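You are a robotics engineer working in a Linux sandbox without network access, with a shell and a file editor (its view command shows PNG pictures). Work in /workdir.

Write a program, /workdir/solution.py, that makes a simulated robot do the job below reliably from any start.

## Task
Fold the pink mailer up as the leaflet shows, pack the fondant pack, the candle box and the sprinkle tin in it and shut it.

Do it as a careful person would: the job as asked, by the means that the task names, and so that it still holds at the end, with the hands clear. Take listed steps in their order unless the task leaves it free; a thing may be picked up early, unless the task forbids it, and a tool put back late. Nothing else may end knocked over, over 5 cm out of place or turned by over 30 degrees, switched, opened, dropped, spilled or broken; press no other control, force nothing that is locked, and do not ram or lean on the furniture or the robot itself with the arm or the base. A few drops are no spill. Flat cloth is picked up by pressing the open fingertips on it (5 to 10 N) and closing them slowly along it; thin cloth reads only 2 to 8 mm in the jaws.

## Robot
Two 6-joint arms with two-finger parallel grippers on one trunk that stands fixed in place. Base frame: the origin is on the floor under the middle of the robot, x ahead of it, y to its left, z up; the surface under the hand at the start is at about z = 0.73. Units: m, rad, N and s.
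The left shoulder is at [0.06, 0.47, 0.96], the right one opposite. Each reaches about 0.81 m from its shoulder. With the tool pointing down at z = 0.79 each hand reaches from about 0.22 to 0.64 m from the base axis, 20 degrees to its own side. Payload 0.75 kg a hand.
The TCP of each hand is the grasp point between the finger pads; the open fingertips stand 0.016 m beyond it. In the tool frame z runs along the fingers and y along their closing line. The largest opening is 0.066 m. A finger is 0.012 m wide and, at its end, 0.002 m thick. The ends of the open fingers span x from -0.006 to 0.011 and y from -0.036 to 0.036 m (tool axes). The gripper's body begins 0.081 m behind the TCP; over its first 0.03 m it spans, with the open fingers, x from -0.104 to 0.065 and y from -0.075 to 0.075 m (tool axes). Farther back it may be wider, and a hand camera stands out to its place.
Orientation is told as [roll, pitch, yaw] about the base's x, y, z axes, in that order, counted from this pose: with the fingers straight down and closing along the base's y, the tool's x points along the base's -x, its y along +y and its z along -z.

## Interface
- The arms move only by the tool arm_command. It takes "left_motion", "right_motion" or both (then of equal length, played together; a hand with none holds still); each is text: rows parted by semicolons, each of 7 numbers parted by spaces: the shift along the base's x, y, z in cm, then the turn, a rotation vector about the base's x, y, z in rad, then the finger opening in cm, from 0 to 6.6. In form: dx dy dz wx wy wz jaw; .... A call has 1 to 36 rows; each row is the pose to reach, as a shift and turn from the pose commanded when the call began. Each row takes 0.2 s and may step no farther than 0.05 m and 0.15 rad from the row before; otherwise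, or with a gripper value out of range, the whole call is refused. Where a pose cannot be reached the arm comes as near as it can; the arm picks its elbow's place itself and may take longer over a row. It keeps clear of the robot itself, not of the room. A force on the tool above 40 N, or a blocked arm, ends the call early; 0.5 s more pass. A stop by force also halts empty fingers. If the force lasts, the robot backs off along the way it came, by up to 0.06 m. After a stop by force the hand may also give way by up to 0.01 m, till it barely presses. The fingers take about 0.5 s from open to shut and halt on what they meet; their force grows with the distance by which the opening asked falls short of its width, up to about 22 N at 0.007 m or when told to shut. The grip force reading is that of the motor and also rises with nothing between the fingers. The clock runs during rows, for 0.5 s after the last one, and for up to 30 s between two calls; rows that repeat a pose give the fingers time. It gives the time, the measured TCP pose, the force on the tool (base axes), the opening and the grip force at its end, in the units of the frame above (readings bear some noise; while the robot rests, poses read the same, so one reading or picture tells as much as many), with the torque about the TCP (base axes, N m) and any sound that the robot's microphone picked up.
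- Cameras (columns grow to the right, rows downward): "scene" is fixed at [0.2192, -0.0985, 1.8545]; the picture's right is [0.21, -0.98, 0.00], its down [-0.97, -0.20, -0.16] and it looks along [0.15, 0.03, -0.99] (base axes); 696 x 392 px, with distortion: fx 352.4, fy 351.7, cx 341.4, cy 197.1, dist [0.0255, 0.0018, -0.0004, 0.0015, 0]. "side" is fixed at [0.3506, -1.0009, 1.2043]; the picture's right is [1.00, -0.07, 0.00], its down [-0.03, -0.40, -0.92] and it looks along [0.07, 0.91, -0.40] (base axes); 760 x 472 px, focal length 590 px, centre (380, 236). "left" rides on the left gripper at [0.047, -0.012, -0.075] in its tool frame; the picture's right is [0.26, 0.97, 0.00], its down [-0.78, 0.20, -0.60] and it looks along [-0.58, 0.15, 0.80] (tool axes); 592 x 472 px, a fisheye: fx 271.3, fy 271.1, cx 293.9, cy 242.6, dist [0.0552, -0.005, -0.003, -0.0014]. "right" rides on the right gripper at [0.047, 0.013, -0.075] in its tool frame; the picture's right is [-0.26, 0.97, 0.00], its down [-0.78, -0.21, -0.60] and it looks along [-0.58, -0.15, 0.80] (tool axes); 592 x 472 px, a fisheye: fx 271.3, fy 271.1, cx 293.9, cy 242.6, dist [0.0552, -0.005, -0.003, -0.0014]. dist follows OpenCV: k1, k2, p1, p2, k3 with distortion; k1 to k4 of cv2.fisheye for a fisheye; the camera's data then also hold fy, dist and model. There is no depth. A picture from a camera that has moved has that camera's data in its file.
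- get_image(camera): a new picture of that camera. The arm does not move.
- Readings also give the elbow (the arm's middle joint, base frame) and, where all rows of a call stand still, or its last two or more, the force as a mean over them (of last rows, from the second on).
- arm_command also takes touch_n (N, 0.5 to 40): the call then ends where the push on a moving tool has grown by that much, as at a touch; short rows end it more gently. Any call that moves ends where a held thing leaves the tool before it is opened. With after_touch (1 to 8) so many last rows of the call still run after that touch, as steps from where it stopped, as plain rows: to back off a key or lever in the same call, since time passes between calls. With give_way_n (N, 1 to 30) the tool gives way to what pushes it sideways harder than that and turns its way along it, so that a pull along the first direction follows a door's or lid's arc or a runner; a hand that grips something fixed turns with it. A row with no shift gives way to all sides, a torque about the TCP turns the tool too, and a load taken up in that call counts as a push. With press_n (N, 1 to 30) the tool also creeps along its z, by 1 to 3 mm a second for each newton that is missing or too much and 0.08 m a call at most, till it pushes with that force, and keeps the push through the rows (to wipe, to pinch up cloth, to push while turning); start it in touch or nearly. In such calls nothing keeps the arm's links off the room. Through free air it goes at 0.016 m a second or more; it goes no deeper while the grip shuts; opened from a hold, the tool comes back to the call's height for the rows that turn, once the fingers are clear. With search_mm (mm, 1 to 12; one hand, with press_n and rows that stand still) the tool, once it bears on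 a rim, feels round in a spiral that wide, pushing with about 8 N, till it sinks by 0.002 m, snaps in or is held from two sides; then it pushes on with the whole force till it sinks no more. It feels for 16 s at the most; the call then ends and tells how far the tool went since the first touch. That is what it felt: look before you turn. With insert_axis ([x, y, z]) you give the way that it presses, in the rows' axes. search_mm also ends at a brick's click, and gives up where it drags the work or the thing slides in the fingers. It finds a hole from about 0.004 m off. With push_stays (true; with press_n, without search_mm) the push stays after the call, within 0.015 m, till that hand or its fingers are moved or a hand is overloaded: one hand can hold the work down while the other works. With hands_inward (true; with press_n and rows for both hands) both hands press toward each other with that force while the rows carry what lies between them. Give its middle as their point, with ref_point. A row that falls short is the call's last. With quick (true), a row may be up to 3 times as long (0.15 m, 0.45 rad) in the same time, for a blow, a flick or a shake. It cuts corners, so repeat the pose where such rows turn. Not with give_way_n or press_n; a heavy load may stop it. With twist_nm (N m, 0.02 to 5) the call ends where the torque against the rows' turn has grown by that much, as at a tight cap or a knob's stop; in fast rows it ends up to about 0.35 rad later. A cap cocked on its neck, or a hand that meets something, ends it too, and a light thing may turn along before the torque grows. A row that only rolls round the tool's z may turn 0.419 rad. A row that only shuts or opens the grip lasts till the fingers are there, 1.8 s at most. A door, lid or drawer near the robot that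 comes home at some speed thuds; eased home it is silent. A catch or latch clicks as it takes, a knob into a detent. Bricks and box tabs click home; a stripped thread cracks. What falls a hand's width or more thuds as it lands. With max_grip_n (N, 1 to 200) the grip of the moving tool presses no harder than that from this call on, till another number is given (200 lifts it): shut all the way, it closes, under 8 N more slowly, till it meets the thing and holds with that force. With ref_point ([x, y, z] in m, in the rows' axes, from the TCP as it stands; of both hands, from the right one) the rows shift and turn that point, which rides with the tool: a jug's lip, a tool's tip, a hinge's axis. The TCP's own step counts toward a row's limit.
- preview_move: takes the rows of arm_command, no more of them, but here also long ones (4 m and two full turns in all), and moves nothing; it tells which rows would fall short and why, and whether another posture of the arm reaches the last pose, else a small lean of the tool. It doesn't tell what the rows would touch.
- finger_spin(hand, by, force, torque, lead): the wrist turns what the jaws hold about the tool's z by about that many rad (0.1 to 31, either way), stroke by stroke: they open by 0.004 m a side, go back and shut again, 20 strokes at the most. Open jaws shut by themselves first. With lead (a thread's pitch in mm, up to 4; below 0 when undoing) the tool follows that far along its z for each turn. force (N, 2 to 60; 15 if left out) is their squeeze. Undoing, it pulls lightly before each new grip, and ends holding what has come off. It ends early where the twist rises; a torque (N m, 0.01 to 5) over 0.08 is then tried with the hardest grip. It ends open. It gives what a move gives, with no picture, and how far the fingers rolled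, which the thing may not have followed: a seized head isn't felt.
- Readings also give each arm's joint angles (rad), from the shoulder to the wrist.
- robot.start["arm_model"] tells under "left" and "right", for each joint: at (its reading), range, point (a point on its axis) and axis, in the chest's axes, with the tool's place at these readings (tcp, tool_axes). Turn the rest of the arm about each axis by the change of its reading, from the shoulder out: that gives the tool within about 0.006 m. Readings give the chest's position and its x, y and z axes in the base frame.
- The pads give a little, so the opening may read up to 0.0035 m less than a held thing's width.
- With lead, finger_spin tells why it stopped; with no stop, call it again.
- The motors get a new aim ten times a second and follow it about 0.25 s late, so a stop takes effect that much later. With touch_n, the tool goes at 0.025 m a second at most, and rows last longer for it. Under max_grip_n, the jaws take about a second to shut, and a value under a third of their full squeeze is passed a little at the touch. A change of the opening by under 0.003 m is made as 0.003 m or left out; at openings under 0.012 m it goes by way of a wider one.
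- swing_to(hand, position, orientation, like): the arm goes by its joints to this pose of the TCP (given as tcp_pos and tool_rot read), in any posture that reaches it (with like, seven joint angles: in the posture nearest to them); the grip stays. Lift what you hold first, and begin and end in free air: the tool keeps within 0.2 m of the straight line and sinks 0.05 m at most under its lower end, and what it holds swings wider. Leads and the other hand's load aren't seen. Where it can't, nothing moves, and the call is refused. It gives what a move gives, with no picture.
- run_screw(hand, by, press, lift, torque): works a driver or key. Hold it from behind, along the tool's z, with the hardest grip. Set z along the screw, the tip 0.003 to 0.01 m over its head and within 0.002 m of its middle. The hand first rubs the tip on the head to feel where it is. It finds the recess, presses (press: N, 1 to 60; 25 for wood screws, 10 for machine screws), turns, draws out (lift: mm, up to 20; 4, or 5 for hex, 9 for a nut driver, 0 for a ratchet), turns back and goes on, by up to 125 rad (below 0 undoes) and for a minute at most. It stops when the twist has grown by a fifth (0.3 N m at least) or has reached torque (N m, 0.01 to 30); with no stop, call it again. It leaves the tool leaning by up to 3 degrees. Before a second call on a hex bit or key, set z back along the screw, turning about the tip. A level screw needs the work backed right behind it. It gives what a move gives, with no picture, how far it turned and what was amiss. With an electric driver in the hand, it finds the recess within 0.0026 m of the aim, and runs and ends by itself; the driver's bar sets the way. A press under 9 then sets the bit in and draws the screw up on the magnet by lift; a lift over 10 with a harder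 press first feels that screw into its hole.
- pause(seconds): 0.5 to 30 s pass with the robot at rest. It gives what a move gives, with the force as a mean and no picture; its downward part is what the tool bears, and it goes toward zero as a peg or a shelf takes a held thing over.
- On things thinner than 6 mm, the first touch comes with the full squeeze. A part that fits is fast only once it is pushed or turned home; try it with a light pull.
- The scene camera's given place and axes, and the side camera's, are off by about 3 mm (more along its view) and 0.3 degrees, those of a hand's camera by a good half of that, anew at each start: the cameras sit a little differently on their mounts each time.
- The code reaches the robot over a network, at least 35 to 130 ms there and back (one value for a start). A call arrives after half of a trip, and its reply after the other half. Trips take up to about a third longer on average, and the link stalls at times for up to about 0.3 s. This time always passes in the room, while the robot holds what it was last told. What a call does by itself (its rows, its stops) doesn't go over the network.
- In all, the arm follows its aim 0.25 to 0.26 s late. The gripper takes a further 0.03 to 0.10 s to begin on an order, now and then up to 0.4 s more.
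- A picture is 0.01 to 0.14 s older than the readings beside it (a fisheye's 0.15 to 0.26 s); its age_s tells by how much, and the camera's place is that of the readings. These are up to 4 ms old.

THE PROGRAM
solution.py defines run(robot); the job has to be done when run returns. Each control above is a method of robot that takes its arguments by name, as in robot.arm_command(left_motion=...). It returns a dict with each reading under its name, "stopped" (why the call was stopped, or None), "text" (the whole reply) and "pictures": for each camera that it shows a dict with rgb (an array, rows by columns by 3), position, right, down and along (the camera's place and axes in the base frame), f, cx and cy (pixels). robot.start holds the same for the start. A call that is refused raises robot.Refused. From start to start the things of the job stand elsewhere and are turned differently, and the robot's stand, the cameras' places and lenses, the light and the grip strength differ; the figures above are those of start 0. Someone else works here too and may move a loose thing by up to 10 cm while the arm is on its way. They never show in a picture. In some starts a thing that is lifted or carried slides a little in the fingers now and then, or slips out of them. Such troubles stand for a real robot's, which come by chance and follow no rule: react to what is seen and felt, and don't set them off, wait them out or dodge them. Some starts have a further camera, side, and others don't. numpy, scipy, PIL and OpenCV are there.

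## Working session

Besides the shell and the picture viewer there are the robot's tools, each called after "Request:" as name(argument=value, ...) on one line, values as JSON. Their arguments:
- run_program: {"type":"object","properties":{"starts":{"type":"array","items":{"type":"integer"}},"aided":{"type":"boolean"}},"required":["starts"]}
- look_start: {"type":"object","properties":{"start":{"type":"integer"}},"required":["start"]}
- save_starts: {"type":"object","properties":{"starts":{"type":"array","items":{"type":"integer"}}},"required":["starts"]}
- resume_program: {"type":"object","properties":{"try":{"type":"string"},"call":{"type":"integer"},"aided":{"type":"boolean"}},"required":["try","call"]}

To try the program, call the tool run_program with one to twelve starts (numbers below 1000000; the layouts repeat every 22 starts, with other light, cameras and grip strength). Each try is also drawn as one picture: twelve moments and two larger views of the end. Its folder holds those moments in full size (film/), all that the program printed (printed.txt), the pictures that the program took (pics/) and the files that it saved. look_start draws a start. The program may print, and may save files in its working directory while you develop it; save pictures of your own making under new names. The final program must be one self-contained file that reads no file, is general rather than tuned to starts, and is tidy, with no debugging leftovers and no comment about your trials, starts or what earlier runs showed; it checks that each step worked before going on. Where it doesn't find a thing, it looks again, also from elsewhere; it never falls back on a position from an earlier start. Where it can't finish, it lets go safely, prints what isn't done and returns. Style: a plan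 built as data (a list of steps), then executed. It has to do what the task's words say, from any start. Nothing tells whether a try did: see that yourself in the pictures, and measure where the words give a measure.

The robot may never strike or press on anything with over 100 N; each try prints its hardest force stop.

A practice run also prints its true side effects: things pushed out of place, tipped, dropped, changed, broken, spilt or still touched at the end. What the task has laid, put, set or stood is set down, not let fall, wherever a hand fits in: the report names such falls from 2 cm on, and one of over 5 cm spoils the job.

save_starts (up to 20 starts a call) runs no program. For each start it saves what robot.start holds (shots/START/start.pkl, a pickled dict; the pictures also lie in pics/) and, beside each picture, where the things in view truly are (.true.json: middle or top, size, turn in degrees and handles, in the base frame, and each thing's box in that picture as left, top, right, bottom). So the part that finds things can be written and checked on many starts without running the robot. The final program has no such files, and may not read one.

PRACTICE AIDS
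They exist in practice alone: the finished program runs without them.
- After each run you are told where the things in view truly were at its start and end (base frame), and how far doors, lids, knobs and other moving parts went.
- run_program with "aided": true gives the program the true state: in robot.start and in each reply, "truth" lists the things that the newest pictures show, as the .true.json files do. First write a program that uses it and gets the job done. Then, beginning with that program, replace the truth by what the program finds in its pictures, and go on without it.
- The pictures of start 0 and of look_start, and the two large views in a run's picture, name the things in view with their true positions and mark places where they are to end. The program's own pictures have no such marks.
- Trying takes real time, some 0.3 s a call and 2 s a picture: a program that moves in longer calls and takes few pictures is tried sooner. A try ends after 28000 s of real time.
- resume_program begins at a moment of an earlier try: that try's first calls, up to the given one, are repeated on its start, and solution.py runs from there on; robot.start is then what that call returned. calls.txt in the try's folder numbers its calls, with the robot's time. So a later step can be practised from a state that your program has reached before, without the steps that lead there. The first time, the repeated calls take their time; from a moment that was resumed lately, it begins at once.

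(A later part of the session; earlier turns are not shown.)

```bash
cd /workdir; sed -n 430,844p src/p4.py
```

```text
        def at(degrees, clear=0.0):
            folds = {'back': degrees, 'lid': 0, 'tuck': 0}
            if degrees <= 105:
                point = self.spot('tuck', 0.314, 0.02, 0, folds) + vec(0.011 + clear, 0, -0.02)
            else:
                point = self.spot('tuck', ramp(degrees, (108, 0.294), (128, 0.19), (140, 0.16)), 0.02, -0.005 - clear, folds)
            wrist = unit(lean(-U - V, ramp(degrees, (35, 27), (80, 0))) + ramp(degrees, (95, 0), (125, 0.35), (160, 0)) * U)
            return self.tag(pose(point, wrist, -U, 0, (clear == 0) * ramp(degrees, (120, 0), (140, -3)) * W), back=degrees)

        now = self.bending('back')[0] + 0.7 * self.tracker.angle('lid')
        first = at(now, 0.02)
        self.travel('right', moved(first, 0.05 * W))
        self.go('right', first, *(at(d) for d in np.linspace(now, 141, 20)), pace=0.02)
        self.wait(8)
        self.go('right', *(at(d, 0.015) for d in np.linspace(141, 72, 12)), pace=0.03)
        self.tracker.loosen(0.003, 1.5, ('lid', 'tuck'), 4)
        self.shift('right', 0.05 * W, stay=1)
        self.measure(['back'], 78)

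    def lift_front_wall(self):
        def at(point, degrees):
            return pose(point, lean(-U, ramp(degrees, (20, 7), (80, 12))), V, ramp(degrees, (25, OPEN), (70, 0.02)), finger=-U)

        self.raise_edge('front', -0.132, 0.075, -0.007 * U, at, lambda d: ramp(d, (15, 13), (45, 9), (75, 6)), 80, dig=5)
        self.shift('right', vec(0.01, -0.06, 0.03), stay=2)
        self.measure(['front'], 42)

    def crease_front_wall(self):
        def at(degrees, clear=0.0):
            if degrees <= 100:
                point = self.spot('front', -0.132, 0.035, 0, {'front': degrees}) + vec(-0.008 - clear, 0, -0.013)
            else:
                point = self.spot('front', -0.119, 0.035, -0.004 - clear, {'front': degrees})
            push = (clear == 0) * ramp(degrees, (120, 0), (140, -3)) * W
            return self.tag(pose(point, lean(-U, ramp(degrees, (60, 3), (130, 26))), -V, 0, push), front=degrees)

        now, = self.bending('front')
        first = at(now, 0.008)
        self.travel('right', first._replace(tip=first.tip * (1, 1, 0) + 0.12 * W))
        self.look('right')
        self.go('right', first, *(at(d) for d in np.linspace(now, 146, 11)), pace=0.012)
        self.wait(8)
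        self.go('right', *(at(d, 0.008) for d in np.linspace(146, 80, 6)), pace=0.012)
        self.tracker.loosen(0.003, 1.5)
        self.shift('right', 0.07 * W, stay=1)
        self.measure(['front'], 85)

    # ------------------------------------------------------------ ears and side walls

    def crease_ear(self, side, end):
        """Pushes an ear round, far enough that it springs back to square."""
        def at(degrees, clear=0.0):
            azimuth, tilt, roll, height, gap = (np.interp(degrees, (0, 60, 148), row) for row in EAR_STROKES[ear])
            out = turn(W, -s * t * azimuth * DEG) @ (s * V)
            folds = {ear: degrees, end: wall + loose * (clear == 0) * ramp(degrees, (0, 0), (25, 5), (70, 2), (148, -14))}
            point, beyond = (self.spot(ear, t * (0.059 + height), s * 0.135, w, folds) for w in (-HALF - gap - clear, 1))
            eye = turn(lean(out, tilt), -s * roll * DEG) @ np.cross(out, s * W)
            return self.tag(pose(point, lean(out, tilt), eye, 0, (clear == 0) * 2.5 * unit(beyond - point)), **folds)

        s, t, ear, wall = SIDES[side], ENDS[end], '%s %s ear' % (side, end), self.tracker.angle(end)
        now, loose = self.bending(ear)[0], side == 'right' and wall > 68
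        start = at(now, 0.012)
        self.travel('right', moved(start, -0.05 * start.rot[:, 2]))
        self.look('right')
        self.go('right', start, *(at(d) for d in np.linspace(now, 152, 12)), pace=0.01)
        self.wait(8)
        wall -= 14 * loose
        self.go('right', *(at(d, 0.006) for d in np.linspace(152, 70, 6)), pace=0.012)
        self.tracker.expect(end, wall, 2 + 4 * loose)
        self.tracker.loosen(0.003, 1.5, ('lid', side + ' wing'), 3)
        self.shift('right', -0.06 * at(70).rot[:, 2], stay=2)
        self.measure([ear], 93)

    def lift_inner_wall(self, side):
        def at(point, degrees):
            return pose(point, lean(out, ramp(degrees, (20, 7), (80, 15))), U, ramp(degrees, (25, OPEN), (70, 0.02)), finger=out)

        out, (outer, top, inner) = SIDES[side] * V, wall_creases(side)
        now = self.angles([top, inner]).sum()
        self.tracker.expect(inner, now, 2)                                  # pictures hardly tell the two close creases apart
        self.tracker.expect(top, 0, 0.5)
        self.raise_edge(inner, -0.005, 0.2445 * out[1], 0.007 * out, at, lambda d: ramp(d, (15, 10), (45, 7), (75, 5)), 49 + now)
        self.tracker.loosen(0, 0, [outer], 2)
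        self.tracker.expect(top, 3, 1)
        self.shift('right', 0.03 * out + 0.03 * W, stay=2)
        self.measure([inner], 13)

    def raise_outer_wall(self, side):
        """Gets under the flap's far edge, midway between its tabs, and swings the whole flap up."""
        def at(degrees, clear=0.0):
            folds = {outer: degrees, inner: bent + 8 * (clear == 0)}
            slope = max(degrees + top + bent, 65)
            point = self.spot(inner, 0.002, 0.2445 * out[1], -HALF, folds) - 0.016 * lean(out, 90 - slope) + (0.002 + clear) * out
            point[2] = max(point[2], 0.005)
            return self.tag(pose(point, lean(out - 0.3 * U, ramp(degrees, (20, 44), (60, 30))), U), **folds)

        out, outer, inner = SIDES[side] * V, side + ' outer', side + ' inner'
        now, top, bent = self.bending(*wall_creases(side))
        first = at(now, 0.015)
        self.travel('right', moved(first, 0.05 * W))
        self.look('right')
        self.go('right', first, free=True, stay=1)
        self.go('right', *(at(d) for d in np.linspace(now, 88, 10)), pace=0.01)
        self.wait(6)
        self.go('right', *(at(d, 0.008) for d in np.linspace(88, 45, 5)), pace=0.015)
        self.tracker.loosen(0.003, 1.5)
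        self.shift('right', 0.055 * out, stay=2)
        self.measure(wall_creases(side), 44, top, bent + 2)

    def on_inner_wall(self, side, angles, reach, tilt, jaw, push=ZERO, clear=0.0):
        """The pose with the inside fingertip so far down the inner wall, for the angles of its three creases."""
        out, folds = SIDES[side] * V, dict(zip(wall_creases(side), angles))
        point = self.spot(side + ' inner', -0.018, (0.173 + reach) * out[1], -HALF - 0.002 - clear, folds)
        return self.tag(pose(point, lean(out, tilt), U, jaw, push[0] * out + push[1] * W, -out), **folds)

    def crease_wall_top(self, side):
        """Bends the stiff crease at the top of the outer wall, pressing just beyond it."""
        def at(angles, push=ZERO, clear=0.0):
            return self.on_inner_wall(side, angles, 0.012, 30, 0, push, clear)

        now = self.bending(*wall_creases(side))
        first = at(now, clear=0.02)
        self.travel('right', moved(first, 0.06 * SIDES[side] * V))
        self.look('right')
        self.go('right', first, free=True, stay=1)
        self.rig.trim('right')
        self.go('right', *(at((d, now[1] + 5, now[2] + 5), (-1.5, 0)) for d in np.linspace(now[0], 89, 6)), pace=0.006)
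        self.go('right', at((89, 20, 30), (-4, -3)), at((89, 45, 32), (-3, -6)), pace=0.002, stay=1)
        self.probe()
        self.go('right', at((88, 80, 34), (0, -9)), pace=0.002, stay=1)
        self.wait(8)
        self.go('right', at((88, 70, 30)), at((80, 50, 22), clear=0.004), at((50, 40, 20), clear=0.015), pace=0.005)
        self.tracker.loosen(0.003, 1.5)
        self.shift('right', 0.04 * SIDES[side] * V + 0.02 * W, stay=2)
        self.measure(wall_creases(side), 48, 48, 21)

    def straddle_wall(self, side, now):
        """Pushes the inner wall over with one finger, which raises the outer one too, and ends astride both."""
        def at(angles, reach=0.047, tilt=30, jaw=OPEN, clear=0.0):
            return self.on_inner_wall(side, angles, reach, tilt, jaw, ZERO, clear)

        first = at(now, clear=0.015)
        self.travel('right', moved(first, -0.025 * first.rot[:, 2]))
        self.look('right')
        self.go('right', first, *(at((d, now[1] + 5, now[2] + 5)) for d in np.linspace(now[0], 87, 4)), pace=0.012)
        self.go('right', at((87, 70, 25)), at((87, 78, 42), 0.051, 24), at((88, 82, 55), 0.057, 12, 0.057),
                pose(vec(-0.018, 0.078 * SIDES[side], 0.015), W, U, 0.042), pace=0.006)

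    def straddle_limp_wall(self, side, now):
        """The same for an inner wall that was rolled before: one finger raises the outer wall, the other bends its top over."""
        def at(degrees, depth=0.008, tilt=50, jaw=0.04, clear=0.0):
            folds = {side + ' outer': degrees}
            point = self.spot(side + ' outer', -0.018, (0.1663 - depth) * out[1], -HALF - 0.001 - clear, folds)
            return self.tag(pose(point, lean(out, tilt), U, jaw, finger=out), **folds)

        out = SIDES[side] * V
        first, on_ridge = at(now[0], clear=0.018), at(90, jaw=0.013)
        self.travel('right', moved(first, -0.04 * first.rot[:, 2]))
        self.look('right')
        self.go('right', first, free=True, stay=1)
        self.rig.trim('right')
        self.go('right', *(at(d) for d in np.linspace(now[0], 90, 6)), moved(on_ridge, 0.007 * W), pace=0.005, stay=2)
        self.press('right', on_ridge._replace(push=-out - 6 * W), on_ridge._replace(push=-2 * out - 22 * W), stay=1)
        self.wait(6)
        self.go('right', at(90, 0.012, jaw=0.03), stay=2)
        self.go('right', at(89, 0.018, 25), at(89, 0.02, 10, 0.03), at(89, 0.04, 0, 0.027), pace=0.006)

    def roll_wall_over(self, side):
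        """Rolls the inner wall in, squeezes it to the outer one and presses its tabs home."""
        out, clicks = SIDES[side] * V, self.rig.clicks
        now, pinch = self.bending(*wall_creases(side)), pose(vec(-0.018, 0.09 * out[1], 0.017), W, U)
        self.straddle_wall(side, now) if now[1:].sum() < 88 else self.straddle_limp_wall(side, now)
        self.go('right', moved(pinch, -0.005 * out)._replace(jaw=0.024), moved(pinch, 0.004 * W), stay=2, pace=0.002)
        self.probe()
        low = moved(pinch, -0.004 * W)
        self.press('right', pinch, low._replace(push=-16 * W), stay=3)
        self.probe()
        self.go('right', low, stay=1)
        ridge = pose(self.local(self.rig.where('right')).tip * (1, 1, 0) + 0.077 * W - 0.0015 * out, W, U, 0.004)
        above = moved(ridge, 0.018 * W)
        self.go('right', low._replace(jaw=0.03), stay=3)
        self.go('right', above._replace(jaw=0.03), stay=1, free=True)
        if self.rig.clicks < clicks + 2:
            self.go('right', above, moved(ridge, 0.007 * W), pace=0.004, stay=2)
            self.rig.trim('right')
            self.press('right', ridge, ridge._replace(push=-22 * W), pace=0.004, stay=3)
            self.probe()
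            self.go('right', ridge, above)
        self.shift('right', vec(-0.025, 0, 0.03), stay=1)
        self.tracker.loosen(0.003, 1.5)
        self.wait(2)
        clicked, bent = self.rig.clicks > clicks, self.measure(wall_creases(side), 90, 84, 96).sum()
        require(bent > (205 if clicked else 235), 'the %s wall sprang open again' % side, Missed)
        self.presses[side] += 1
        require(clicked or self.presses[side] > 2, 'the tabs of the %s wall were not heard to click home' % side, Missed)
        creases = (*wall_creases(side), side + ' front ear', side + ' back ear', 'front', 'back')
        self.locked.update(creases)
        for panel, degrees in zip(creases, (90, 86, 94, 90, 90, 88, 90)):
            self.tracker.expect(panel, degrees, 1.5)

    # ------------------------------------------------------------ the goods

    def grips(self, name, place=None):
        """The ways to take a good by its long sides, leaning along it: the hand, its grip, the pose above and that over the box."""
        good, (x, y, yaw) = GOODS[name], self.goods[name]
        tip, over_box = vec(x, y, self.support(x, y) + 0.0025), self.placed(self.way_into_box(name)[0], place)
        for hand in HANDS:
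            shoulder = self.rig.arms[hand].chain.points[1] - tip
            angles = yaw + vec(0, 180, 8, -8, 188, 172) * DEG
            if good.length == good.width:
                angles = math.atan2(shoulder[1], shoulder[0]) + vec(35, -35, 15, -15, 80, -80) * DEG
            for angle in angles:
                grip = pose(tip, lean(turn(W, angle) @ U, good.lean), W, OPEN)
                yield hand, grip, moved(grip, 0.06 * W - 0.01 * grip.rot[:, 2]), over_box

    def pick(self, name):
        """Takes a good up, following it if it is moved on the way."""
        rig, planned = self.rig, self.goods[name]
        self.find_goods(name)
        for _ in range(5):
            hand, grip, above, _ = choice = max(self.grips(name), key=rig.ease)
            require(rig.ease(choice) > 0.005 or np.linalg.norm(self.goods[name][:2] - planned[:2]) < 0.015,
                    'the %s has been moved out of easy reach' % name, Missed)
            self.park(other(hand))
            rig.travel(hand, above)
            expected, seen = self.goods[name], self.sight(rig.view(hand), name)
            if seen is None:
                self.park(hand)
                self.find_goods(name)
                continue
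            self.goods[name] = seen
            self.note_obstacles()
            if np.linalg.norm(seen[:2] - expected[:2]) < 0.015:
                break
        else:
            raise Failed('the %s does not stay where it is seen' % name)
        grip = min((p for h, p, *_ in self.grips(name) if h == hand), key=lambda p: apart(p, grip)[1])
        rig.move(hand, [moved(grip, 0.028 * W)], pace=0.015, stay=2, free=True)
        seen = self.sight(rig.view(hand), name)
        require(seen is None or np.linalg.norm(seen[:2] - grip.tip[:2]) < 0.007, 'the %s has been moved' % name)
        rig.move(hand, [grip, grip._replace(push=-3 * W)], pace=0.008, stay=2)
        rise = rig.where(hand).tip[2] - grip.tip[2]
        require(rise < 0.011, 'a finger came down on the %s' % name)
        grip = moved(grip, (rise + 0.003) * W)
        rig.move(hand, [grip], stay=1)
        rig.move(hand, [grip._replace(jaw=0)], stay=6, max_grip_n=4.5)
        self.probe(hand)
        along = grip.rot.T @ unit(grip.rot[:, 2] * (1, 1, 0))
        rig.arms[hand].load = np.array([(*(TIP + k * (GOODS[name].length - 0.03) / 2 * along), 0.018) for k in (-1, 0, 1)])
        self.carried = hand, name, grip._replace(jaw=0)
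        self.note_obstacles(name)
        rig.move(hand, [moved(rig.goal(hand), 0.05 * W)], pace=0.015)
        require(self.has_load(), 'the %s is not in the hand' % name)

    def has_load(self):
        hand, name, _ = self.carried
        return abs(self.rig.arms[hand].gap - GOODS[name].width) < 0.008

    def set_down(self, down):
        """Lowers the carried good from above till it rests, lets go and rises again."""
        hand, name, _ = self.carried
        above, free = self.rig.goal(hand), down._replace(jaw=GOODS[name].width + 0.006)
        self.rig.move(hand, [moved(down, 0.045 * W), moved(down, 0.012 * W)], pace=0.015, stay=1, free=True)
        self.rig.move(hand, [down._replace(push=-1.5 * W)], pace=0.004, stay=2)
        self.probe(hand)
        self.rig.move(hand, [free], stay=3, max_grip_n=200)
        self.carried, self.rig.arms[hand].load = None, np.zeros((0, 4))
        self.rig.move(hand, [moved(free, 0.03 * W), above._replace(jaw=OPEN)], pace=0.015, stay=2)

    def put_back(self):
        """Returns the carried good to where it was taken, unless it has been lost."""
        hand, _, grip = self.carried
        if self.has_load():
            self.rig.move(hand, [moved(self.rig.goal(hand), 0.03 * W)], pace=0.015)
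            self.rig.travel(hand, moved(grip, 0.06 * W))
            self.set_down(grip)
        else:
            self.rig.move(hand, [self.rig.goal(hand)._replace(jaw=0.03)], stay=1, max_grip_n=200)
            self.carried, self.rig.arms[hand].load = None, np.zeros((0, 4))

    def free_spot(self, good):
        """The v and w where a good can rest in the box: on the floor clear of the lid's wings, or else on the others."""
        reach = good.width / 2 + 0.011
        for v in (-0.031, 0.031, -0.039, 0.039, -0.047, 0.047):
            if all(v + reach < low or v - reach > high for low, high, _ in self.packed.values()):
                return v, 2 * HALF
        lows, highs, tops = zip(*self.packed.values())
        return (min(lows) + max(highs)) / 2, max(tops)

    def way_into_box(self, name):
        """The hand's poses with a good over the box and resting in it."""
        good = GOODS[name]
        v, rest = self.free_spot(good)
        down = pose(vec(min(0.018, 0.0485 - good.length / 2), v, rest + 0.0055), lean(-U, good.lean), W)
        return moved(down, (0.1 - down.tip[2]) * W - 0.012 * U), down

    def shows_in_box(self, name, camera):
        """Whether a good shows in the box. If so, it is noted as packed."""
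        top = self.free_spot(GOODS[name])[1] + GOODS_HEIGHT
        points = (self.tracker.patch(self.rig.view(camera), GOODS[name], TABLE + top) - self.place[:2]) @ turn(W, self.place[2])[:2, :2]
        inside = points[np.all(abs(points) < (0.059, 0.087), 1)]
        if len(inside) > max(40, 0.7 * np.sum(np.linalg.norm(points, axis=1) < 0.15)):
            self.packed[name] = *np.percentile(inside[:, 1], (1, 99)), top
            self.note_obstacles()
        return name in self.packed

    def pack(self, name):
        self.park(*HANDS)
        if self.shows_in_box(name, 'scene'):
            return
        self.pick(name)
        hand, (over_box, down) = self.carried[0], self.way_into_box(name)
        self.travel(hand, over_box)
        require(self.has_load(), 'the %s slipped out of the hand' % name)
        self.look(hand)
        self.set_down(self.placed(down))
        self.tracker.loosen(0.002, 1)
        self.look(hand)
        require(self.shows_in_box(name, hand), 'the %s does not show in the box' % name)

    # ------------------------------------------------------------ the lid

    def crease_tuck(self, hand):
        """Pinches the tuck flap by its side and swings it over."""
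        def at(degrees, jaw=0.0, depth=0.018):
            point, beyond = (self.spot('tuck', 0.2467 + r, (0.078 - depth) * out[1], 0, {'tuck': degrees}) for r in (0.046, 1))
            return self.tag(pose(point, out, beyond - point, jaw), tuck=degrees)

        out, now = SIDES[hand] * V, self.bending('tuck')[0]
        self.travel(hand, at(now, 0.03, -0.04))
        self.look(hand)
        self.go(hand, at(now, 0.03), pace=0.02, stay=1, free=True)
        self.go(hand, at(now), stay=2)
        self.go(hand, *(at(d) for d in np.linspace(now, 140, 15)), pace=0.008)
        self.wait(8)
        self.go(hand, *(at(d) for d in np.linspace(140, 80, 7)), pace=0.012)
        self.go(hand, at(80, 0.025), stay=2)
        self.go(hand, at(80, 0.025, -0.05), pace=0.02, stay=1)
        self.tracker.loosen(0.003, 1.5, ('lid', hand + ' wing'), 4)
        self.measure(['tuck'], 77)

    def crease_wing(self, hand):
        """Pushes the wing next to the hand round, far enough that it springs back to square."""
        def at(degrees, clear=0.0):
            folds = {wing: degrees, 'lid': lid + (clear == 0) * ramp(degrees, (0, 0), (25, 5), (90, 0), (150, -5))}
            point, beyond = (self.spot(wing, 0.18, 0.132 * s, w, folds) for w in (-HALF - 0.003 - clear, 1))
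            wrist = lean(turn(W, s * ramp(degrees, (0, -18), (60, 0), (150, 24)) * DEG) @ (s * V), 72)
            return self.tag(pose(point, wrist, W, 0, (clear == 0) * 2.5 * unit(beyond - point)), **folds)

        s, wing = SIDES[hand], hand + ' wing'
        now, lid = self.bending(wing)[0], self.tracker.angle('lid')
        start, to = at(now, 0.012), 156 if now < 70 else 164
        self.travel(hand, moved(start, -0.05 * start.rot[:, 2]))
        self.look(hand)
        self.go(hand, start, *(at(d) for d in np.linspace(now, to, 12)), pace=0.01)
        self.wait(8)
        self.go(hand, *(at(d, 0.006) for d in np.linspace(to, 75, 6)), pace=0.012)
        self.probe()
        self.go(hand, *(at(d) for d in (90, 105, 118)), *(at(d, 0.003) for d in (105, 90, 70)), pace=0.006)     # lest it overshot
        self.tracker.loosen(0.003, 1.5, ['lid'], 4)
        self.shift(hand, 0.05 * s * V, stay=2)
        self.measure([wing], 94)

    def shut_lid(self):
        """Brings the lid down under one finger, while the other bends the tuck flap in to pass the front wall."""
        def at(lid, tuck, behind, ahead, clear=0.0):
            folds = {'lid': lid, 'tuck': tuck}
            back = self.spot('lid', 0.2467 - behind, -0.03, -HALF - clear, folds)
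            front = self.spot('tuck', 0.2467 + ahead, -0.03, -HALF - clear, folds)
            return self.tag(pose((back + front) / 2, np.cross(back - front, V), -V, np.linalg.norm(back - front)), **folds)

        def on_lid(lid, behind, push):
            point = self.spot('lid', 0.2467 - behind, -0.03, -HALF, {'lid': lid})
            return self.tag(pose(point, W, -V, OPEN, -push * W, U), lid=lid, tuck=ramp(lid, (60, 105), (90, 90)))

        def push_along(poses, pace):
            while poses:
                with suppress(Slipped):             # the card is not gripped, so it may well leave a finger
                    return self.go('right', *poses, pace=pace, stay=1)
                self.rig.anchor('right', 0.006)
                here = self.local(self.rig.where('right'))
                poses = poses[1 + np.argmin([apart(p, here)[0] for p in poses]):]

        lid, tuck = self.bending('lid')[0], self.tracker.angle('tuck')
        first = at(lid, tuck, 0.022, 0.04, 0.007) if lid < 70 else moved(on_lid(lid, 0.038, 0), 0.01 * W)
        self.travel('right', moved(first, -0.05 * first.rot[:, 2]))
        self.look('right')
        self.go('right', first, free=True, stay=1)
        self.rig.trim('right')
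        if lid < 70:
            push_along([at(ramp(f, (0, lid), (1, 48)), ramp(f, (.2, tuck), (.9, 119)), ramp(f, (.2, .022), (.9, .034)),
                           ramp(f, (.2, .04), (.9, .034))) for f in np.linspace(0, 1, 9)], 0.006)
            self.probe()
            push_along([at(52, 119, 0.035, 0.0335), at(56, 119, 0.036, 0.033), at(62, 116.5, 0.037, 0.0315),
                        at(68, 114, 0.038, 0.03)], 0.004)
            self.probe()
        push_along([on_lid(max(lid, d), 0.037, push) for d, push in ((70, 2), (80, 3), (90, 4))], 0.004)
        self.press('right', on_lid(90, 0.037, 15), stay=2)
        self.wait(6)
        self.shift('right', 0.13 * W, pace=0.015, stay=1)
        self.wait(3)
        self.tracker.expect('tuck', 88, 8)
        self.measure(['lid'], 90)

    def inspect(self):
        """Looks at the lid with nothing touching the box."""
        self.surround()
        self.wait(8)
        self.measure(['lid'], 90)

    def probe(self, *_):
        pass

    def tag(self, p, **folds):
        return p
```

```bash
cd /workdir; cat src/p3.py; cat src/dev.py
```

```text
# ---------------------------------------------------------------- moving

Pose = namedtuple('Pose', 'tip rot jaw push')


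def pose(point, wrist, eye, jaw=0.0, push=ZERO, finger=None):
    """A hand's pose. With finger, the fingertip on that side is at the point, otherwise the middle of both."""
    rot = tool_axes(wrist, eye)
    if finger is not None:
        point = point - rot[:, 1] * np.sign(rot[:, 1] @ finger) * jaw / 2
    return Pose(point, rot, jaw, push)


def between(a, b, count):
    """So many poses from just after a up to b."""
    rotation = to_rotvec(b.rot @ a.rot.T)
    return [Pose(a.tip + f * (b.tip - a.tip), from_rotvec(f * rotation) @ a.rot, a.jaw + f * (b.jaw - a.jaw),
                 a.push + f * (b.push - a.push)) for f in np.arange(1, count + 1) / count]


def moved(p, by):
    return p._replace(tip=p.tip + by)


def apart(a, b):
    return np.linalg.norm(b.tip - a.tip), np.linalg.norm(to_rotvec(b.rot @ a.rot.T))


def other(hand):
    return HANDS[1 - HANDS.index(hand)]


def block(middle, half, yaw=0.0):
    """The planes (normal, offset) round an upright box."""
    normals = np.tile(np.vstack([np.eye(3), -np.eye(3)]) @ turn(W, yaw).T, (2, 1))
    return np.c_[normals, normals @ middle + np.tile(half, 4)]


def gaps(blocks, balls):
    """How far each block is from the nearest of the balls (x, y, z, radius)."""
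    return ((blocks[..., :3] @ balls[:, :3].T - blocks[..., 3:]).max(1) - balls[:, 3]).min(1)


class Arm:
    """One arm. It is led in true places; its orders make up for the joints' offsets, sag, friction and softness."""
    STIFFNESS = vec(75, 185, 210, 80, 120, 20)

    def __init__(self, name, start, tracker):
        self.name, self.tracker = name, tracker
        self.chain = Chain(start['arm_model'][name], np.array(start['chest position']))
        self.read(start)
        self.jaw, self.slack = self.gap, np.zeros((2, 6))
        self.load = np.zeros((0, 4))            # what it holds, as balls in the tool frame
        self.rest_on_readings()

    def read(self, reply):
        self.tcp = np.array(reply[self.name + '_tcp_pos'])
        self.rot = Rotation.from_euler('xyz', reply[self.name + '_tool_rot']).as_matrix() @ DOWN
        self.q = self.chain.inverse(self.tcp, self.rot, np.array(reply[self.name + '_joint angles'])[Chain.JOINTS], 1e-3, 2)
        self.gap, self.squeeze = reply[self.name + '_finger_gap'], reply[self.name + '_finger_force']
        self.force = np.array(reply[self.name + '_ft_force'])  # DEV

    def rest_on_readings(self):
        self.order = Pose(self.tcp, self.rot, self.jaw, ZERO)
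        self.aim, self.push = self.q.copy(), ZERO
        self.heading = np.zeros(6)

    @property
    def offsets(self):
        return self.tracker.x[self.tracker.offsets[self.name]]

    def pose_at(self, q):
        tcp, rot = self.chain.forward(q + self.offsets)
        return Pose(tcp + rot @ TIP, rot, self.jaw, self.push)

    def next_order(self, goal):
        q = self.chain.inverse(goal.tip - goal.rot @ TIP, goal.rot, self.aim + self.offsets) - self.offsets
        self.heading = np.clip(self.heading + (q - self.aim) / 0.0015, -1, 1)
        self.aim, self.jaw, self.push = q, goal.jaw, goal.push
        points = self.chain.joints(q)[2]
        reach = np.linalg.norm((points[4] - points[1])[:2])
        friction = (vec(.0055, .003 + .022 * reach, .0065, .002, .002, .002) + self.slack[1]) * self.heading
        sag = vec(0, -.04 * reach, -.008, 0, 0, 0) + self.slack[0]
        load = self.chain.jacobian(q)[2].T @ np.r_[goal.push, np.cross(goal.rot @ TIP, goal.push)] / self.STIFFNESS
        return Pose(*self.chain.forward(q + friction + sag + load), goal.jaw, ZERO)

    def learn(self, gain):
        """Puts what the free arm is off its aim down to sag and friction, half each."""
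        miss = gain / 2 * np.clip(self.aim - self.q, -0.012, 0.012) * (abs(self.heading) > 0.9)
        self.slack = np.clip(self.slack + (miss, miss * self.heading), -0.012, 0.012)


class Room:
    """What one arm has to keep clear of. The arms are taken as balls, all else as convex blocks."""
    FINGER = np.array([(.004, .003, .011, .007), (.005, .006, -.002, .01), (.006, .009, -.018, .014), (.005, .012, -.038, .02),
                       (.003, .012, -.062, .027)])
    BODY = np.array([(0, y, -.096, .03) for y in (-.055, -.02, .02, .055)] + [
        (.044, 0, -.082, .034), (-.05, 0, -.105, .033), (-.082, 0, -.105, .033), (0, 0, -.14, .045), (0, 0, -.19, .045)])
    PLATE = block((0, 0, 0.8), (0.18, 0.6, 0.035))      # that the arms stand on
    FIXED = [PLATE, block((0.5, 0, 0.6), (1, 1.5, TABLE - 0.6)), block((0.9, 0, 0.7), (0.22, 1, 0.3)),
             block((0.06, 0.47, 0.9), (0.08, 0.08, 0.08)), block((0.06, -0.47, 0.9), (0.08, 0.08, 0.08))]

    def __init__(self, rig, hand, jaw, place=None):
        self.arm, self.jaw, mate = rig.arms[hand], jaw, rig.arms[other(hand)]
        self.mate = self.balls(mate, mate.q + mate.offsets, mate.gap)
        rots, shifts, _ = BLANK.place(rig.tracker.moved_to(place))
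        normals = BLANK.planes[..., :3] @ rots.transpose(0, 2, 1)
        panels = np.dstack([normals, BLANK.planes[..., 3] + np.einsum('pij,pj->pi', normals, shifts)])
        self.blocks = np.array([*panels, *self.FIXED, *rig.obstacles])

    def balls(self, arm, q, jaw):
        tcp, rot, joints, _ = arm.chain.joints(q)
        finger = self.FINGER + (0, jaw / 2, 0, 0)
        hand = np.vstack([finger, finger * (1, -1, 1, 1), self.BODY, arm.load])
        forearm = np.c_[np.linspace(joints[2], joints[4], 8), [0.04] * 8]
        return np.vstack([np.c_[hand[:, :3] @ rot.T + tcp, hand[:, 3]], forearm])

    def clearances(self, q):
        """From each block, and from the other arm."""
        balls = self.balls(self.arm, q, self.jaw)
        mate = np.linalg.norm(self.mate[:, None, :3] - balls[:, :3], axis=2) - self.mate[:, 3:]
        return np.r_[gaps(self.blocks, balls), (mate - balls[:, 3]).min() - 0.03]

    def ease(self, p):
        """How far (about in m) a pose is from the arm's limits and, but for the fingers, from the mailer and the plate."""
        chain = self.arm.chain
        q = chain.posture(p.tip - p.rot @ TIP, p.rot)
        if q is None:
            return -1
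        joints, blocks = chain.joints(q)[2], self.blocks[:len(BLANK.names) + 1]
        return min(0.6 - np.linalg.norm(joints[4] - joints[1]), 0.2 * np.min(abs(chain.limits.T - q)), 0.1 * abs(q[4]),
                   gaps(blocks, self.balls(self.arm, q, p.jaw)[2 * len(self.FINGER):]).min())

    def route(self, start, goal):
        """A short chain of postures with free ways between them."""
        def free(a, b):
            return all(np.all(self.clearances(q) > need) for q in np.linspace(a, b, 2 + int(abs(b - a).max() / 0.03))[1:-1])

        need = np.minimum(self.clearances(start), self.clearances(goal)).clip(max=0.025) - 0.003
        if free(start, goal):
            return [start, goal]
        chance = np.random.default_rng(0)
        spread = vec(.5, .5, .5, .3, .4, .3) * chance.random((600, 1))
        stops = start + (goal - start) * chance.random((600, 1)) + spread * chance.standard_normal((600, 6))
        low, high = self.arm.chain.limits.T
        stops = [q for q in stops if np.all((q > low + 0.1) & (q < high - 0.1)) and q[4] > 0.3]
        stops = [q for q in stops if self.clearances(q).min() > 0.03]
        stops.sort(key=lambda q: np.linalg.norm(q - start) + np.linalg.norm(q - goal))
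        firsts, lasts = [], []
        for q in stops:
            from_start, to_goal = free(start, q), free(q, goal)
            if from_start and to_goal:
                return [start, q, goal]
            for a, b in [(q, b) for b in lasts[:8] if from_start] + [(a, q) for a in firsts[:8] if to_goal]:
                if free(a, b):
                    return [start, a, b, goal]
            firsts, lasts = firsts + [q] * from_start, lasts + [q] * to_goal
        raise Failed('no free way for the arm')


class Rig:
    """The robot, with the tracker that keeps its hands and the blank in one frame."""

    def __init__(self, robot):
        self.robot, self.tracker, self.obstacles, self.clicks = robot, Tracker(), [], 0
        self.arms = {hand: Arm(hand, robot.start, self.tracker) for hand in HANDS}

    def call(self, control, **arguments):
        try:
            reply = getattr(self.robot, control)(**arguments)
        except self.robot.Refused as refusal:
            raise Failed('%s was refused: %s' % (control, refusal)) from None
        if 'left_tcp_pos' in reply:
            for arm in self.arms.values():
                arm.read(reply)
        self.clicks += sum(line.count('click') for line in reply.get('text', '').splitlines() if line.startswith('heard'))
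        return reply

    def view(self, camera):
        return View(camera, self.call('get_image', camera=camera)['pictures'][camera], self.arms.get(camera))

    def where(self, hand):
        return self.arms[hand].pose_at(self.arms[hand].q)

    def goal(self, hand):
        return self.arms[hand].pose_at(self.arms[hand].aim)

    def move(self, hand, goals, pace=0.04, stay=0, free=False, **options):
        """Goes through the poses, by pace metres a row. A move through free air also trims the arm's bias."""
        arm, last, orders = self.arms[hand], self.goal(hand), []
        order = arm.order
        for goal in goals:
            shift, angle = apart(last, goal)
            rows = max(shift / pace, angle / 0.13, np.linalg.norm(goal.push - last.push) / 3, 0.5)
            for step in between(last, goal, math.ceil(rows)):
                previous, order = order, arm.next_order(step)
                shift, angle = apart(previous, order)
                orders += between(previous, order, math.ceil(max(shift / 0.049, angle / 0.148, 0.5)))
            last = goal
        orders += [order] * stay
        while orders:
            rows = []
            while orders and len(rows) < 36 and apart(arm.order, orders[0])[1] < 2.6:
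                order = orders.pop(0)
                rows.append(np.r_[100 * (order.tip - arm.order.tip), to_rotvec(order.rot @ arm.order.rot.T),
                                  np.clip(100 * order.jaw, 0, 6.6)])
            motion = ';'.join(' '.join('%.4f' % value for value in row) for row in rows)
            reply = self.call('arm_command', **{hand + '_motion': motion}, **options)
            arm.order = order
            if reply['stopped'] or 'out of reach' in reply['text']:
                arm.rest_on_readings()
                why = reply['stopped'] or 'out of reach'
                kind = Slipped if 'left the tool' in why else Overloaded if 'force' in why else Failed
                raise kind('the %s arm stopped short (%s)' % (hand, why))
        if free:
            arm.learn(0.5)
        self.tracker.arm_moved(hand)

    def trim(self, hand, tolerance=0.0015):
        """Takes out what the tip, standing free, is still off its goal."""
        arm, goal = self.arms[hand], self.goal(hand)
        for _ in range(4):
            if apart(self.where(hand), goal)[0] > tolerance:
                arm.learn(0.5)
                arm.aim = arm.q.copy()
                self.move(hand, [goal], stay=1)

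    def travel(self, hand, goal):
        """Goes through free air to a pose, round whatever is in the way."""
        arm = self.arms[hand]
        q = arm.chain.posture(goal.tip - goal.rot @ TIP, goal.rot)
        if q is None:
            raise Failed('the %s arm cannot reach %s' % (hand, goal.tip.round(2)))
        stops = Room(self, hand, max(arm.jaw, goal.jaw)).route(arm.aim + arm.offsets, q)
        path = []
        for a, b in zip(stops, stops[1:]):
            leg = [arm.pose_at(q - arm.offsets)._replace(jaw=goal.jaw, push=ZERO) for q in np.linspace(a, b, 2 + int(abs(b - a).max() / 0.11))]
            if a[4] * b[4] < 0:                 # the wrist passes through straight, which only a swing does smoothly
                self.move(hand, path)
                arm.aim, path, leg = b - arm.offsets, [], leg[-1:] * 2
                self.swing(hand, arm.next_order(leg[0]._replace(jaw=arm.jaw)), arm.aim)
            path += leg[1:]
        self.move(hand, path, stay=2, free=True)

    def swing(self, hand, order, like):
        self.call('swing_to', hand=hand, position=list(order.tip), like=list(np.insert(like, 2, 0)),
                  orientation=list(Rotation.from_matrix(order.rot @ DOWN).as_euler('xyz')))
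        self.arms[hand].order = order

    def ease(self, choice, place=None):
        """How easy a choice of a hand and its poses is, up to 0.02, with the mailer where it is or at a place."""
        hand, *poses = choice
        room = Room(self, hand, OPEN, place)
        return min(0.02, *map(room.ease, poses))

    def anchor(self, hand, lift=0.01):
        """Makes the arm's commanded pose a known one."""
        arm = self.arms[hand]
        order = Pose(arm.tcp + lift * W, arm.rot, arm.jaw, ZERO)
        self.swing(hand, order, arm.q)
        arm.rest_on_readings()
        arm.order = order


# ---------------------------------------------------------------- dev harness
import pickle, os, traceback
np.set_printoptions(precision=1, suppress=True, linewidth=200)
LOG = open('log.txt', 'w')
def log(*a): print(*a, file=LOG, flush=True)
TRUE = {'front': 'front wall', 'back': 'back wall', 'lid': 'lid', 'tuck': 'tuck flap'}
for _s in HANDS: TRUE.update({_s + ' front ear': _s + ' front ear', _s + ' back ear': _s + ' back ear', _s + ' wing': _s + ' lid wing', _s + ' outer': _s + ' outer wall', _s + ' top': _s + ' wall top', _s + ' inner': _s + ' inner wall'})
def short(n): return ''.join(w[0] for w in n.split()) if ' ' in n else n
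SEEN = set()
HOLDS = [None] + [s.hold for s in PLAN]
class DevRig(Rig):
    n = 0; verbose = False; time = 0
    def call(s, control, **a):
        r = Rig.call(s, control, **a); s.n += 1; s.time = r.get('time_s') or s.time
        if control == 'get_image':
            for t in r.get('truth', []): s.T[t['name'].replace('pink mailer ', '')] = t; s.fresh.add(t['name'].replace('pink mailer ', ''))
        elif 'left_ft_force' in r:
            s.trace.append(dict(n=s.n, control=control, time=s.time, x=s.tracker.x.copy(), **{h: dict(q=a.q, aim=a.aim, push=a.push, force=a.force, gap=a.gap, grip=a.squeeze) for h, a in s.arms.items()}))
            f = max(np.linalg.norm(r[h + '_ft_force']) for h in HANDS)
            if f > 37 and f > getattr(s, 'top', 0) + 2: log('   FORCE', s.n, [np.array(r[h + '_ft_force']).round() for h in HANDS]); s.top = f
        for l in r.get('text', '').split('\n'):
            k = l.split(':')[0].strip()
            if l.strip() and not k.startswith(('left_', 'right_', 'left joints', 'right joints', 'time_s', 'chest', 'truth', 'stops so far')) and l[:25] not in SEEN and control != 'get_image':
                if not l.startswith(('ok', 'done', 'moved')): log('   TEXT', s.n, l[:160])
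                if not any(w in l.lower() for w in ('click', 'thud', 'sound', 'heard', 'stop')): SEEN.add(l[:25])
        return r
    def view(s, camera):
        v = Rig.view(s, camera); arm = s.arms.get(camera)
        s.saved.append(dict(n=s.n, camera=camera, picture={**v.picture, 'rgb': cv2.imencode('.png', v.rgb)[1]}, arm=arm and dict(q=arm.q, tcp=arm.tcp, rot=arm.rot, gap=arm.gap), x=s.tracker.x.copy(), cov=s.tracker.cov.copy(), T={k: t for k, t in s.T.items() if k in s.fresh}))
        return v
class Dev(Job):
    watch = ()
    def __init__(s, robot, state=None):
        if isinstance(state, (list, tuple)):
            def when(p): return [float(l.split()[1]) for l in open('/workdir/runs/' + p.split('/')[0] + '/calls.txt') if l.split()[0] == p.split('/s')[1][:-4]][0]
            state = min(state, key=lambda p: abs(when(p) - robot.start['time_s'])); log('from', state)
        s.source = state
        if state:
            S = pickle.load(open('/workdir/runs/' + state, 'rb')); robot.start['arm_model'] = S['model']; robot.start.setdefault('chest position', S['chest'])
            for k, v in S['read'].items(): robot.start.setdefault(k, v)
        Job.__init__(s, robot); r = s.rig; r.__class__ = DevRig; r.T = {}; r.fresh = set(); r.saved = []; r.trace = []; s.start = robot.start; s.boss = DevForeman(s); s.said = {}
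        if state:
            s.tracker.x[:], s.tracker.cov = S['x'], S['cov']; r.n = S['n']; r.T = S['T']; s.__dict__.update(S['job']); s.holding = HOLDS[S.get('holding', 0)]; s.boss.stand = S.get('stand'); s.note_obstacles(); s.said = {}
            for h in HANDS: r.arms[h].__dict__.update(S['arms'][h]); r.arms[h].order = Pose(*r.arms[h].order)
    def mark(s, name):
        r = s.rig
        pickle.dump(dict(model=s.start['arm_model'], chest=s.start['chest position'], read={k: v for k, v in s.start.items() if k.startswith(('left_', 'right_'))}, x=s.tracker.x, cov=s.tracker.cov, n=r.n, T=r.T,
                         job={k: v for k, v in s.__dict__.items() if k not in ('rig', 'tracker', 'start', 'boss', 'holding', 'source')}, holding=HOLDS.index(s.holding), stand=s.boss.stand,
                         arms={h: {k: tuple(v) if k == 'order' else v for k, v in a.__dict__.items() if k not in ('tracker', 'chain')} for h, a in r.arms.items()}), open('s%d.pkl' % r.n, 'wb'))
        log('== s%d t=%.0f' % (r.n, r.time), name); r.top = 0
    def truth(s, pics=('side',), tag=''):
        r = s.rig; r.fresh = set()
        if not r.T: return
        for c in pics:
            try: r.call('get_image', camera=c)
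            except Failed: r.call('get_image', camera='scene')
        out = []; m = r.T.get('pink mailer')
        def say(k, v, tol, text):
            if k in r.fresh and np.abs(np.subtract(v, s.said.get(k, 0))).max() > tol: out.append(text); s.said[k] = v
        if m: say('pink mailer', [*m['centre'][:2], m['yaw'] / 500, m['tilt'] / 100], .003, '(%.3f %.3f %d%s)' % (*m['centre'][:2], m['yaw'] + 90, ' tilt %d' % m['tilt'] if m['tilt'] else ''))
        for n, t in TRUE.items():
            if t in r.T: say(t, r.T[t]['now'], 3.5, '%s=%.0f' % (short(n), r.T[t]['now']))
        for n in (*GOODS, 'goods board'):
            if n in r.T and m:
                c = np.array(r.T[n]['centre']); l = turn(W, -(m['yaw'] + 90) * DEG) @ (c - (*m['centre'][:2], TABLE)); inside = abs(l[0]) < .06 and abs(l[1]) < .095
                s.said.setdefault(n, c)
                say(n, c, .003, '%s %s%s yaw %d tilt %d' % (n[:4], 'IN' * int(inside), ((l if inside else c) * 1000).round(), r.T[n].get('yaw', 0) - (m['yaw'] + 90) * inside, r.T[n].get('tilt', 0)))
        if out: log('   TRUE' + tag, ' '.join(out))
    def compare(s, what, fit=None):
        r = s.rig; m = r.T.get('pink mailer'); x = s.tracker.x; e = ''
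        if m and 'pink mailer' in r.fresh:
            d = np.r_[(x[:2] - m['centre'][:2]) * 1000, (x[3] / DEG - m['yaw'] + 90) % 360 - 180]
            e = (str(d) if abs(d).max() > 11 or abs(d[2]) > 4 else '') + ' ' + ' '.join('%s %.0f/%.0f' % (short(n), s.tracker.angle(n), r.T[t]['now']) for n, t in TRUE.items() if t in r.fresh and (abs(s.tracker.angle(n) - r.T[t]['now']) > (11 if n.endswith('ear') else 6) and not (n.split()[-1] in ('top', 'inner', 'ear') and r.T[n.split()[0] + ' wall top']['now'] > 70) or n in s.watch))
        if e.strip() or fit and (fit.hits < 1.5 * fit.misses or fit.hits < 20): log('   %s@%d' % (what, r.n), '%d/%d' % fit if fit else '', e)
    def look(s, *cameras):
        s.rig.fresh = set(); fit = Job.look(s, *cameras); s.compare('look ' + '+'.join(c[0] for c in cameras), fit); return fit
    def measure(s, panels, *a):
        s.rig.fresh = set(); got = Job.measure(s, panels, *a); w = s.watch; s.watch = (*w, *panels); s.compare('measure'); s.watch = w
        if not s.rig.T: log('   measure', *('%s %.0f' % (short(p), s.tracker.angle(p)) for p in panels))
        return got
    def find_mailer(s, *a):
        s.rig.fresh = set(); Job.find_mailer(s, *a); s.compare('find')
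    def sight(s, view, name):
        p = Job.sight(s, view, name); t = s.rig.T.get(name)
        if s.board is not None: log('   sight', name[:4], view.camera[0], None if p is None else (np.r_[(p[:2] - t['centre'][:2]) * 1000, (p[2] / DEG - t.get('yaw', 0) + 90) % 180 - 90] if t else (p * (1000, 1000, 1 / DEG)).round()))
        return p
    split = 0
    def go(s, hand, *poses, **o):
        if s.split and len(poses) > s.split:
            for k in range(0, len(poses), s.split): Job.go(s, hand, *poses[k:k + s.split], **o); s.show(hand); s.truth(('side', 'scene', hand), '@part')
            return
        Job.go(s, hand, *poses, **o)
        if s.rig.verbose and (np.any(poses[-1].push) or o.get('pace', 1) < .015): s.show(hand)
    def show(s, hand):
        w, g = s.local(s.rig.where(hand)), s.local(s.rig.goal(hand)); a = s.rig.arms[hand]
        log('   ', hand[0], (w.tip * 1000).round(0), 'err', (w.tip - g.tip) * 1000, 'F', (turn(W, -s.tracker.x[3]) @ a.force).round(0), 'gap %.1f' % (a.gap * 1000), 'grip', a.squeeze)
    def wait(s, t):
        Job.wait(s, t); s.truth(tag='@wait')
    def probe(s, hand='right'):
        s.truth(tag='@probe')
        if s.rig.verbose: s.show(hand)
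    def drag(s, *a): log('   drag', (np.array(a) * 1000).round()); Job.drag(s, *a); s.truth(())
    def swivel(s, a): log('   swivel'); Job.swivel(s, a); s.truth()
    def carry(s, p): log('   carry', (p * (1000, 1000, 1 / DEG)).round()); Job.carry(s, p); s.truth()
class Stop(Exception): pass
class DevForeman(Foreman):
    fails = 0; most = 99
    def do(s, step, *a):
        j = s.job; j.mark('%d %s' % (PLAN.index(step), step.name))
        try: Foreman.do(s, step, *a)
        except (Failed, j.rig.robot.Refused) as e:
            log('   FAILED@%d' % j.rig.n, str(e)[:200], [f.name + ':%d' % f.lineno for f in traceback.extract_tb(e.__traceback__)[2:-1] if f.name not in ('go', 'move', 'call')][-3:]); j.truth(('side', 'scene')); s.fails += 1
            if s.fails > s.most: raise Stop()
            raise
        j.truth()
def run(robot):
    j = Dev(robot, STATE)
    try: script(j); j.mark('end')
    except Stop: log('STOP')
    except Failed as e: log('FAILED', e, traceback.format_exc().split('\n')[-6:-2:2])
    except Exception: log(traceback.format_exc()[-900:])
    finally: pickle.dump(j.rig.saved, open('views.pkl', 'wb')); pickle.dump(j.rig.trace, open('trace.pkl', 'wb'))
```

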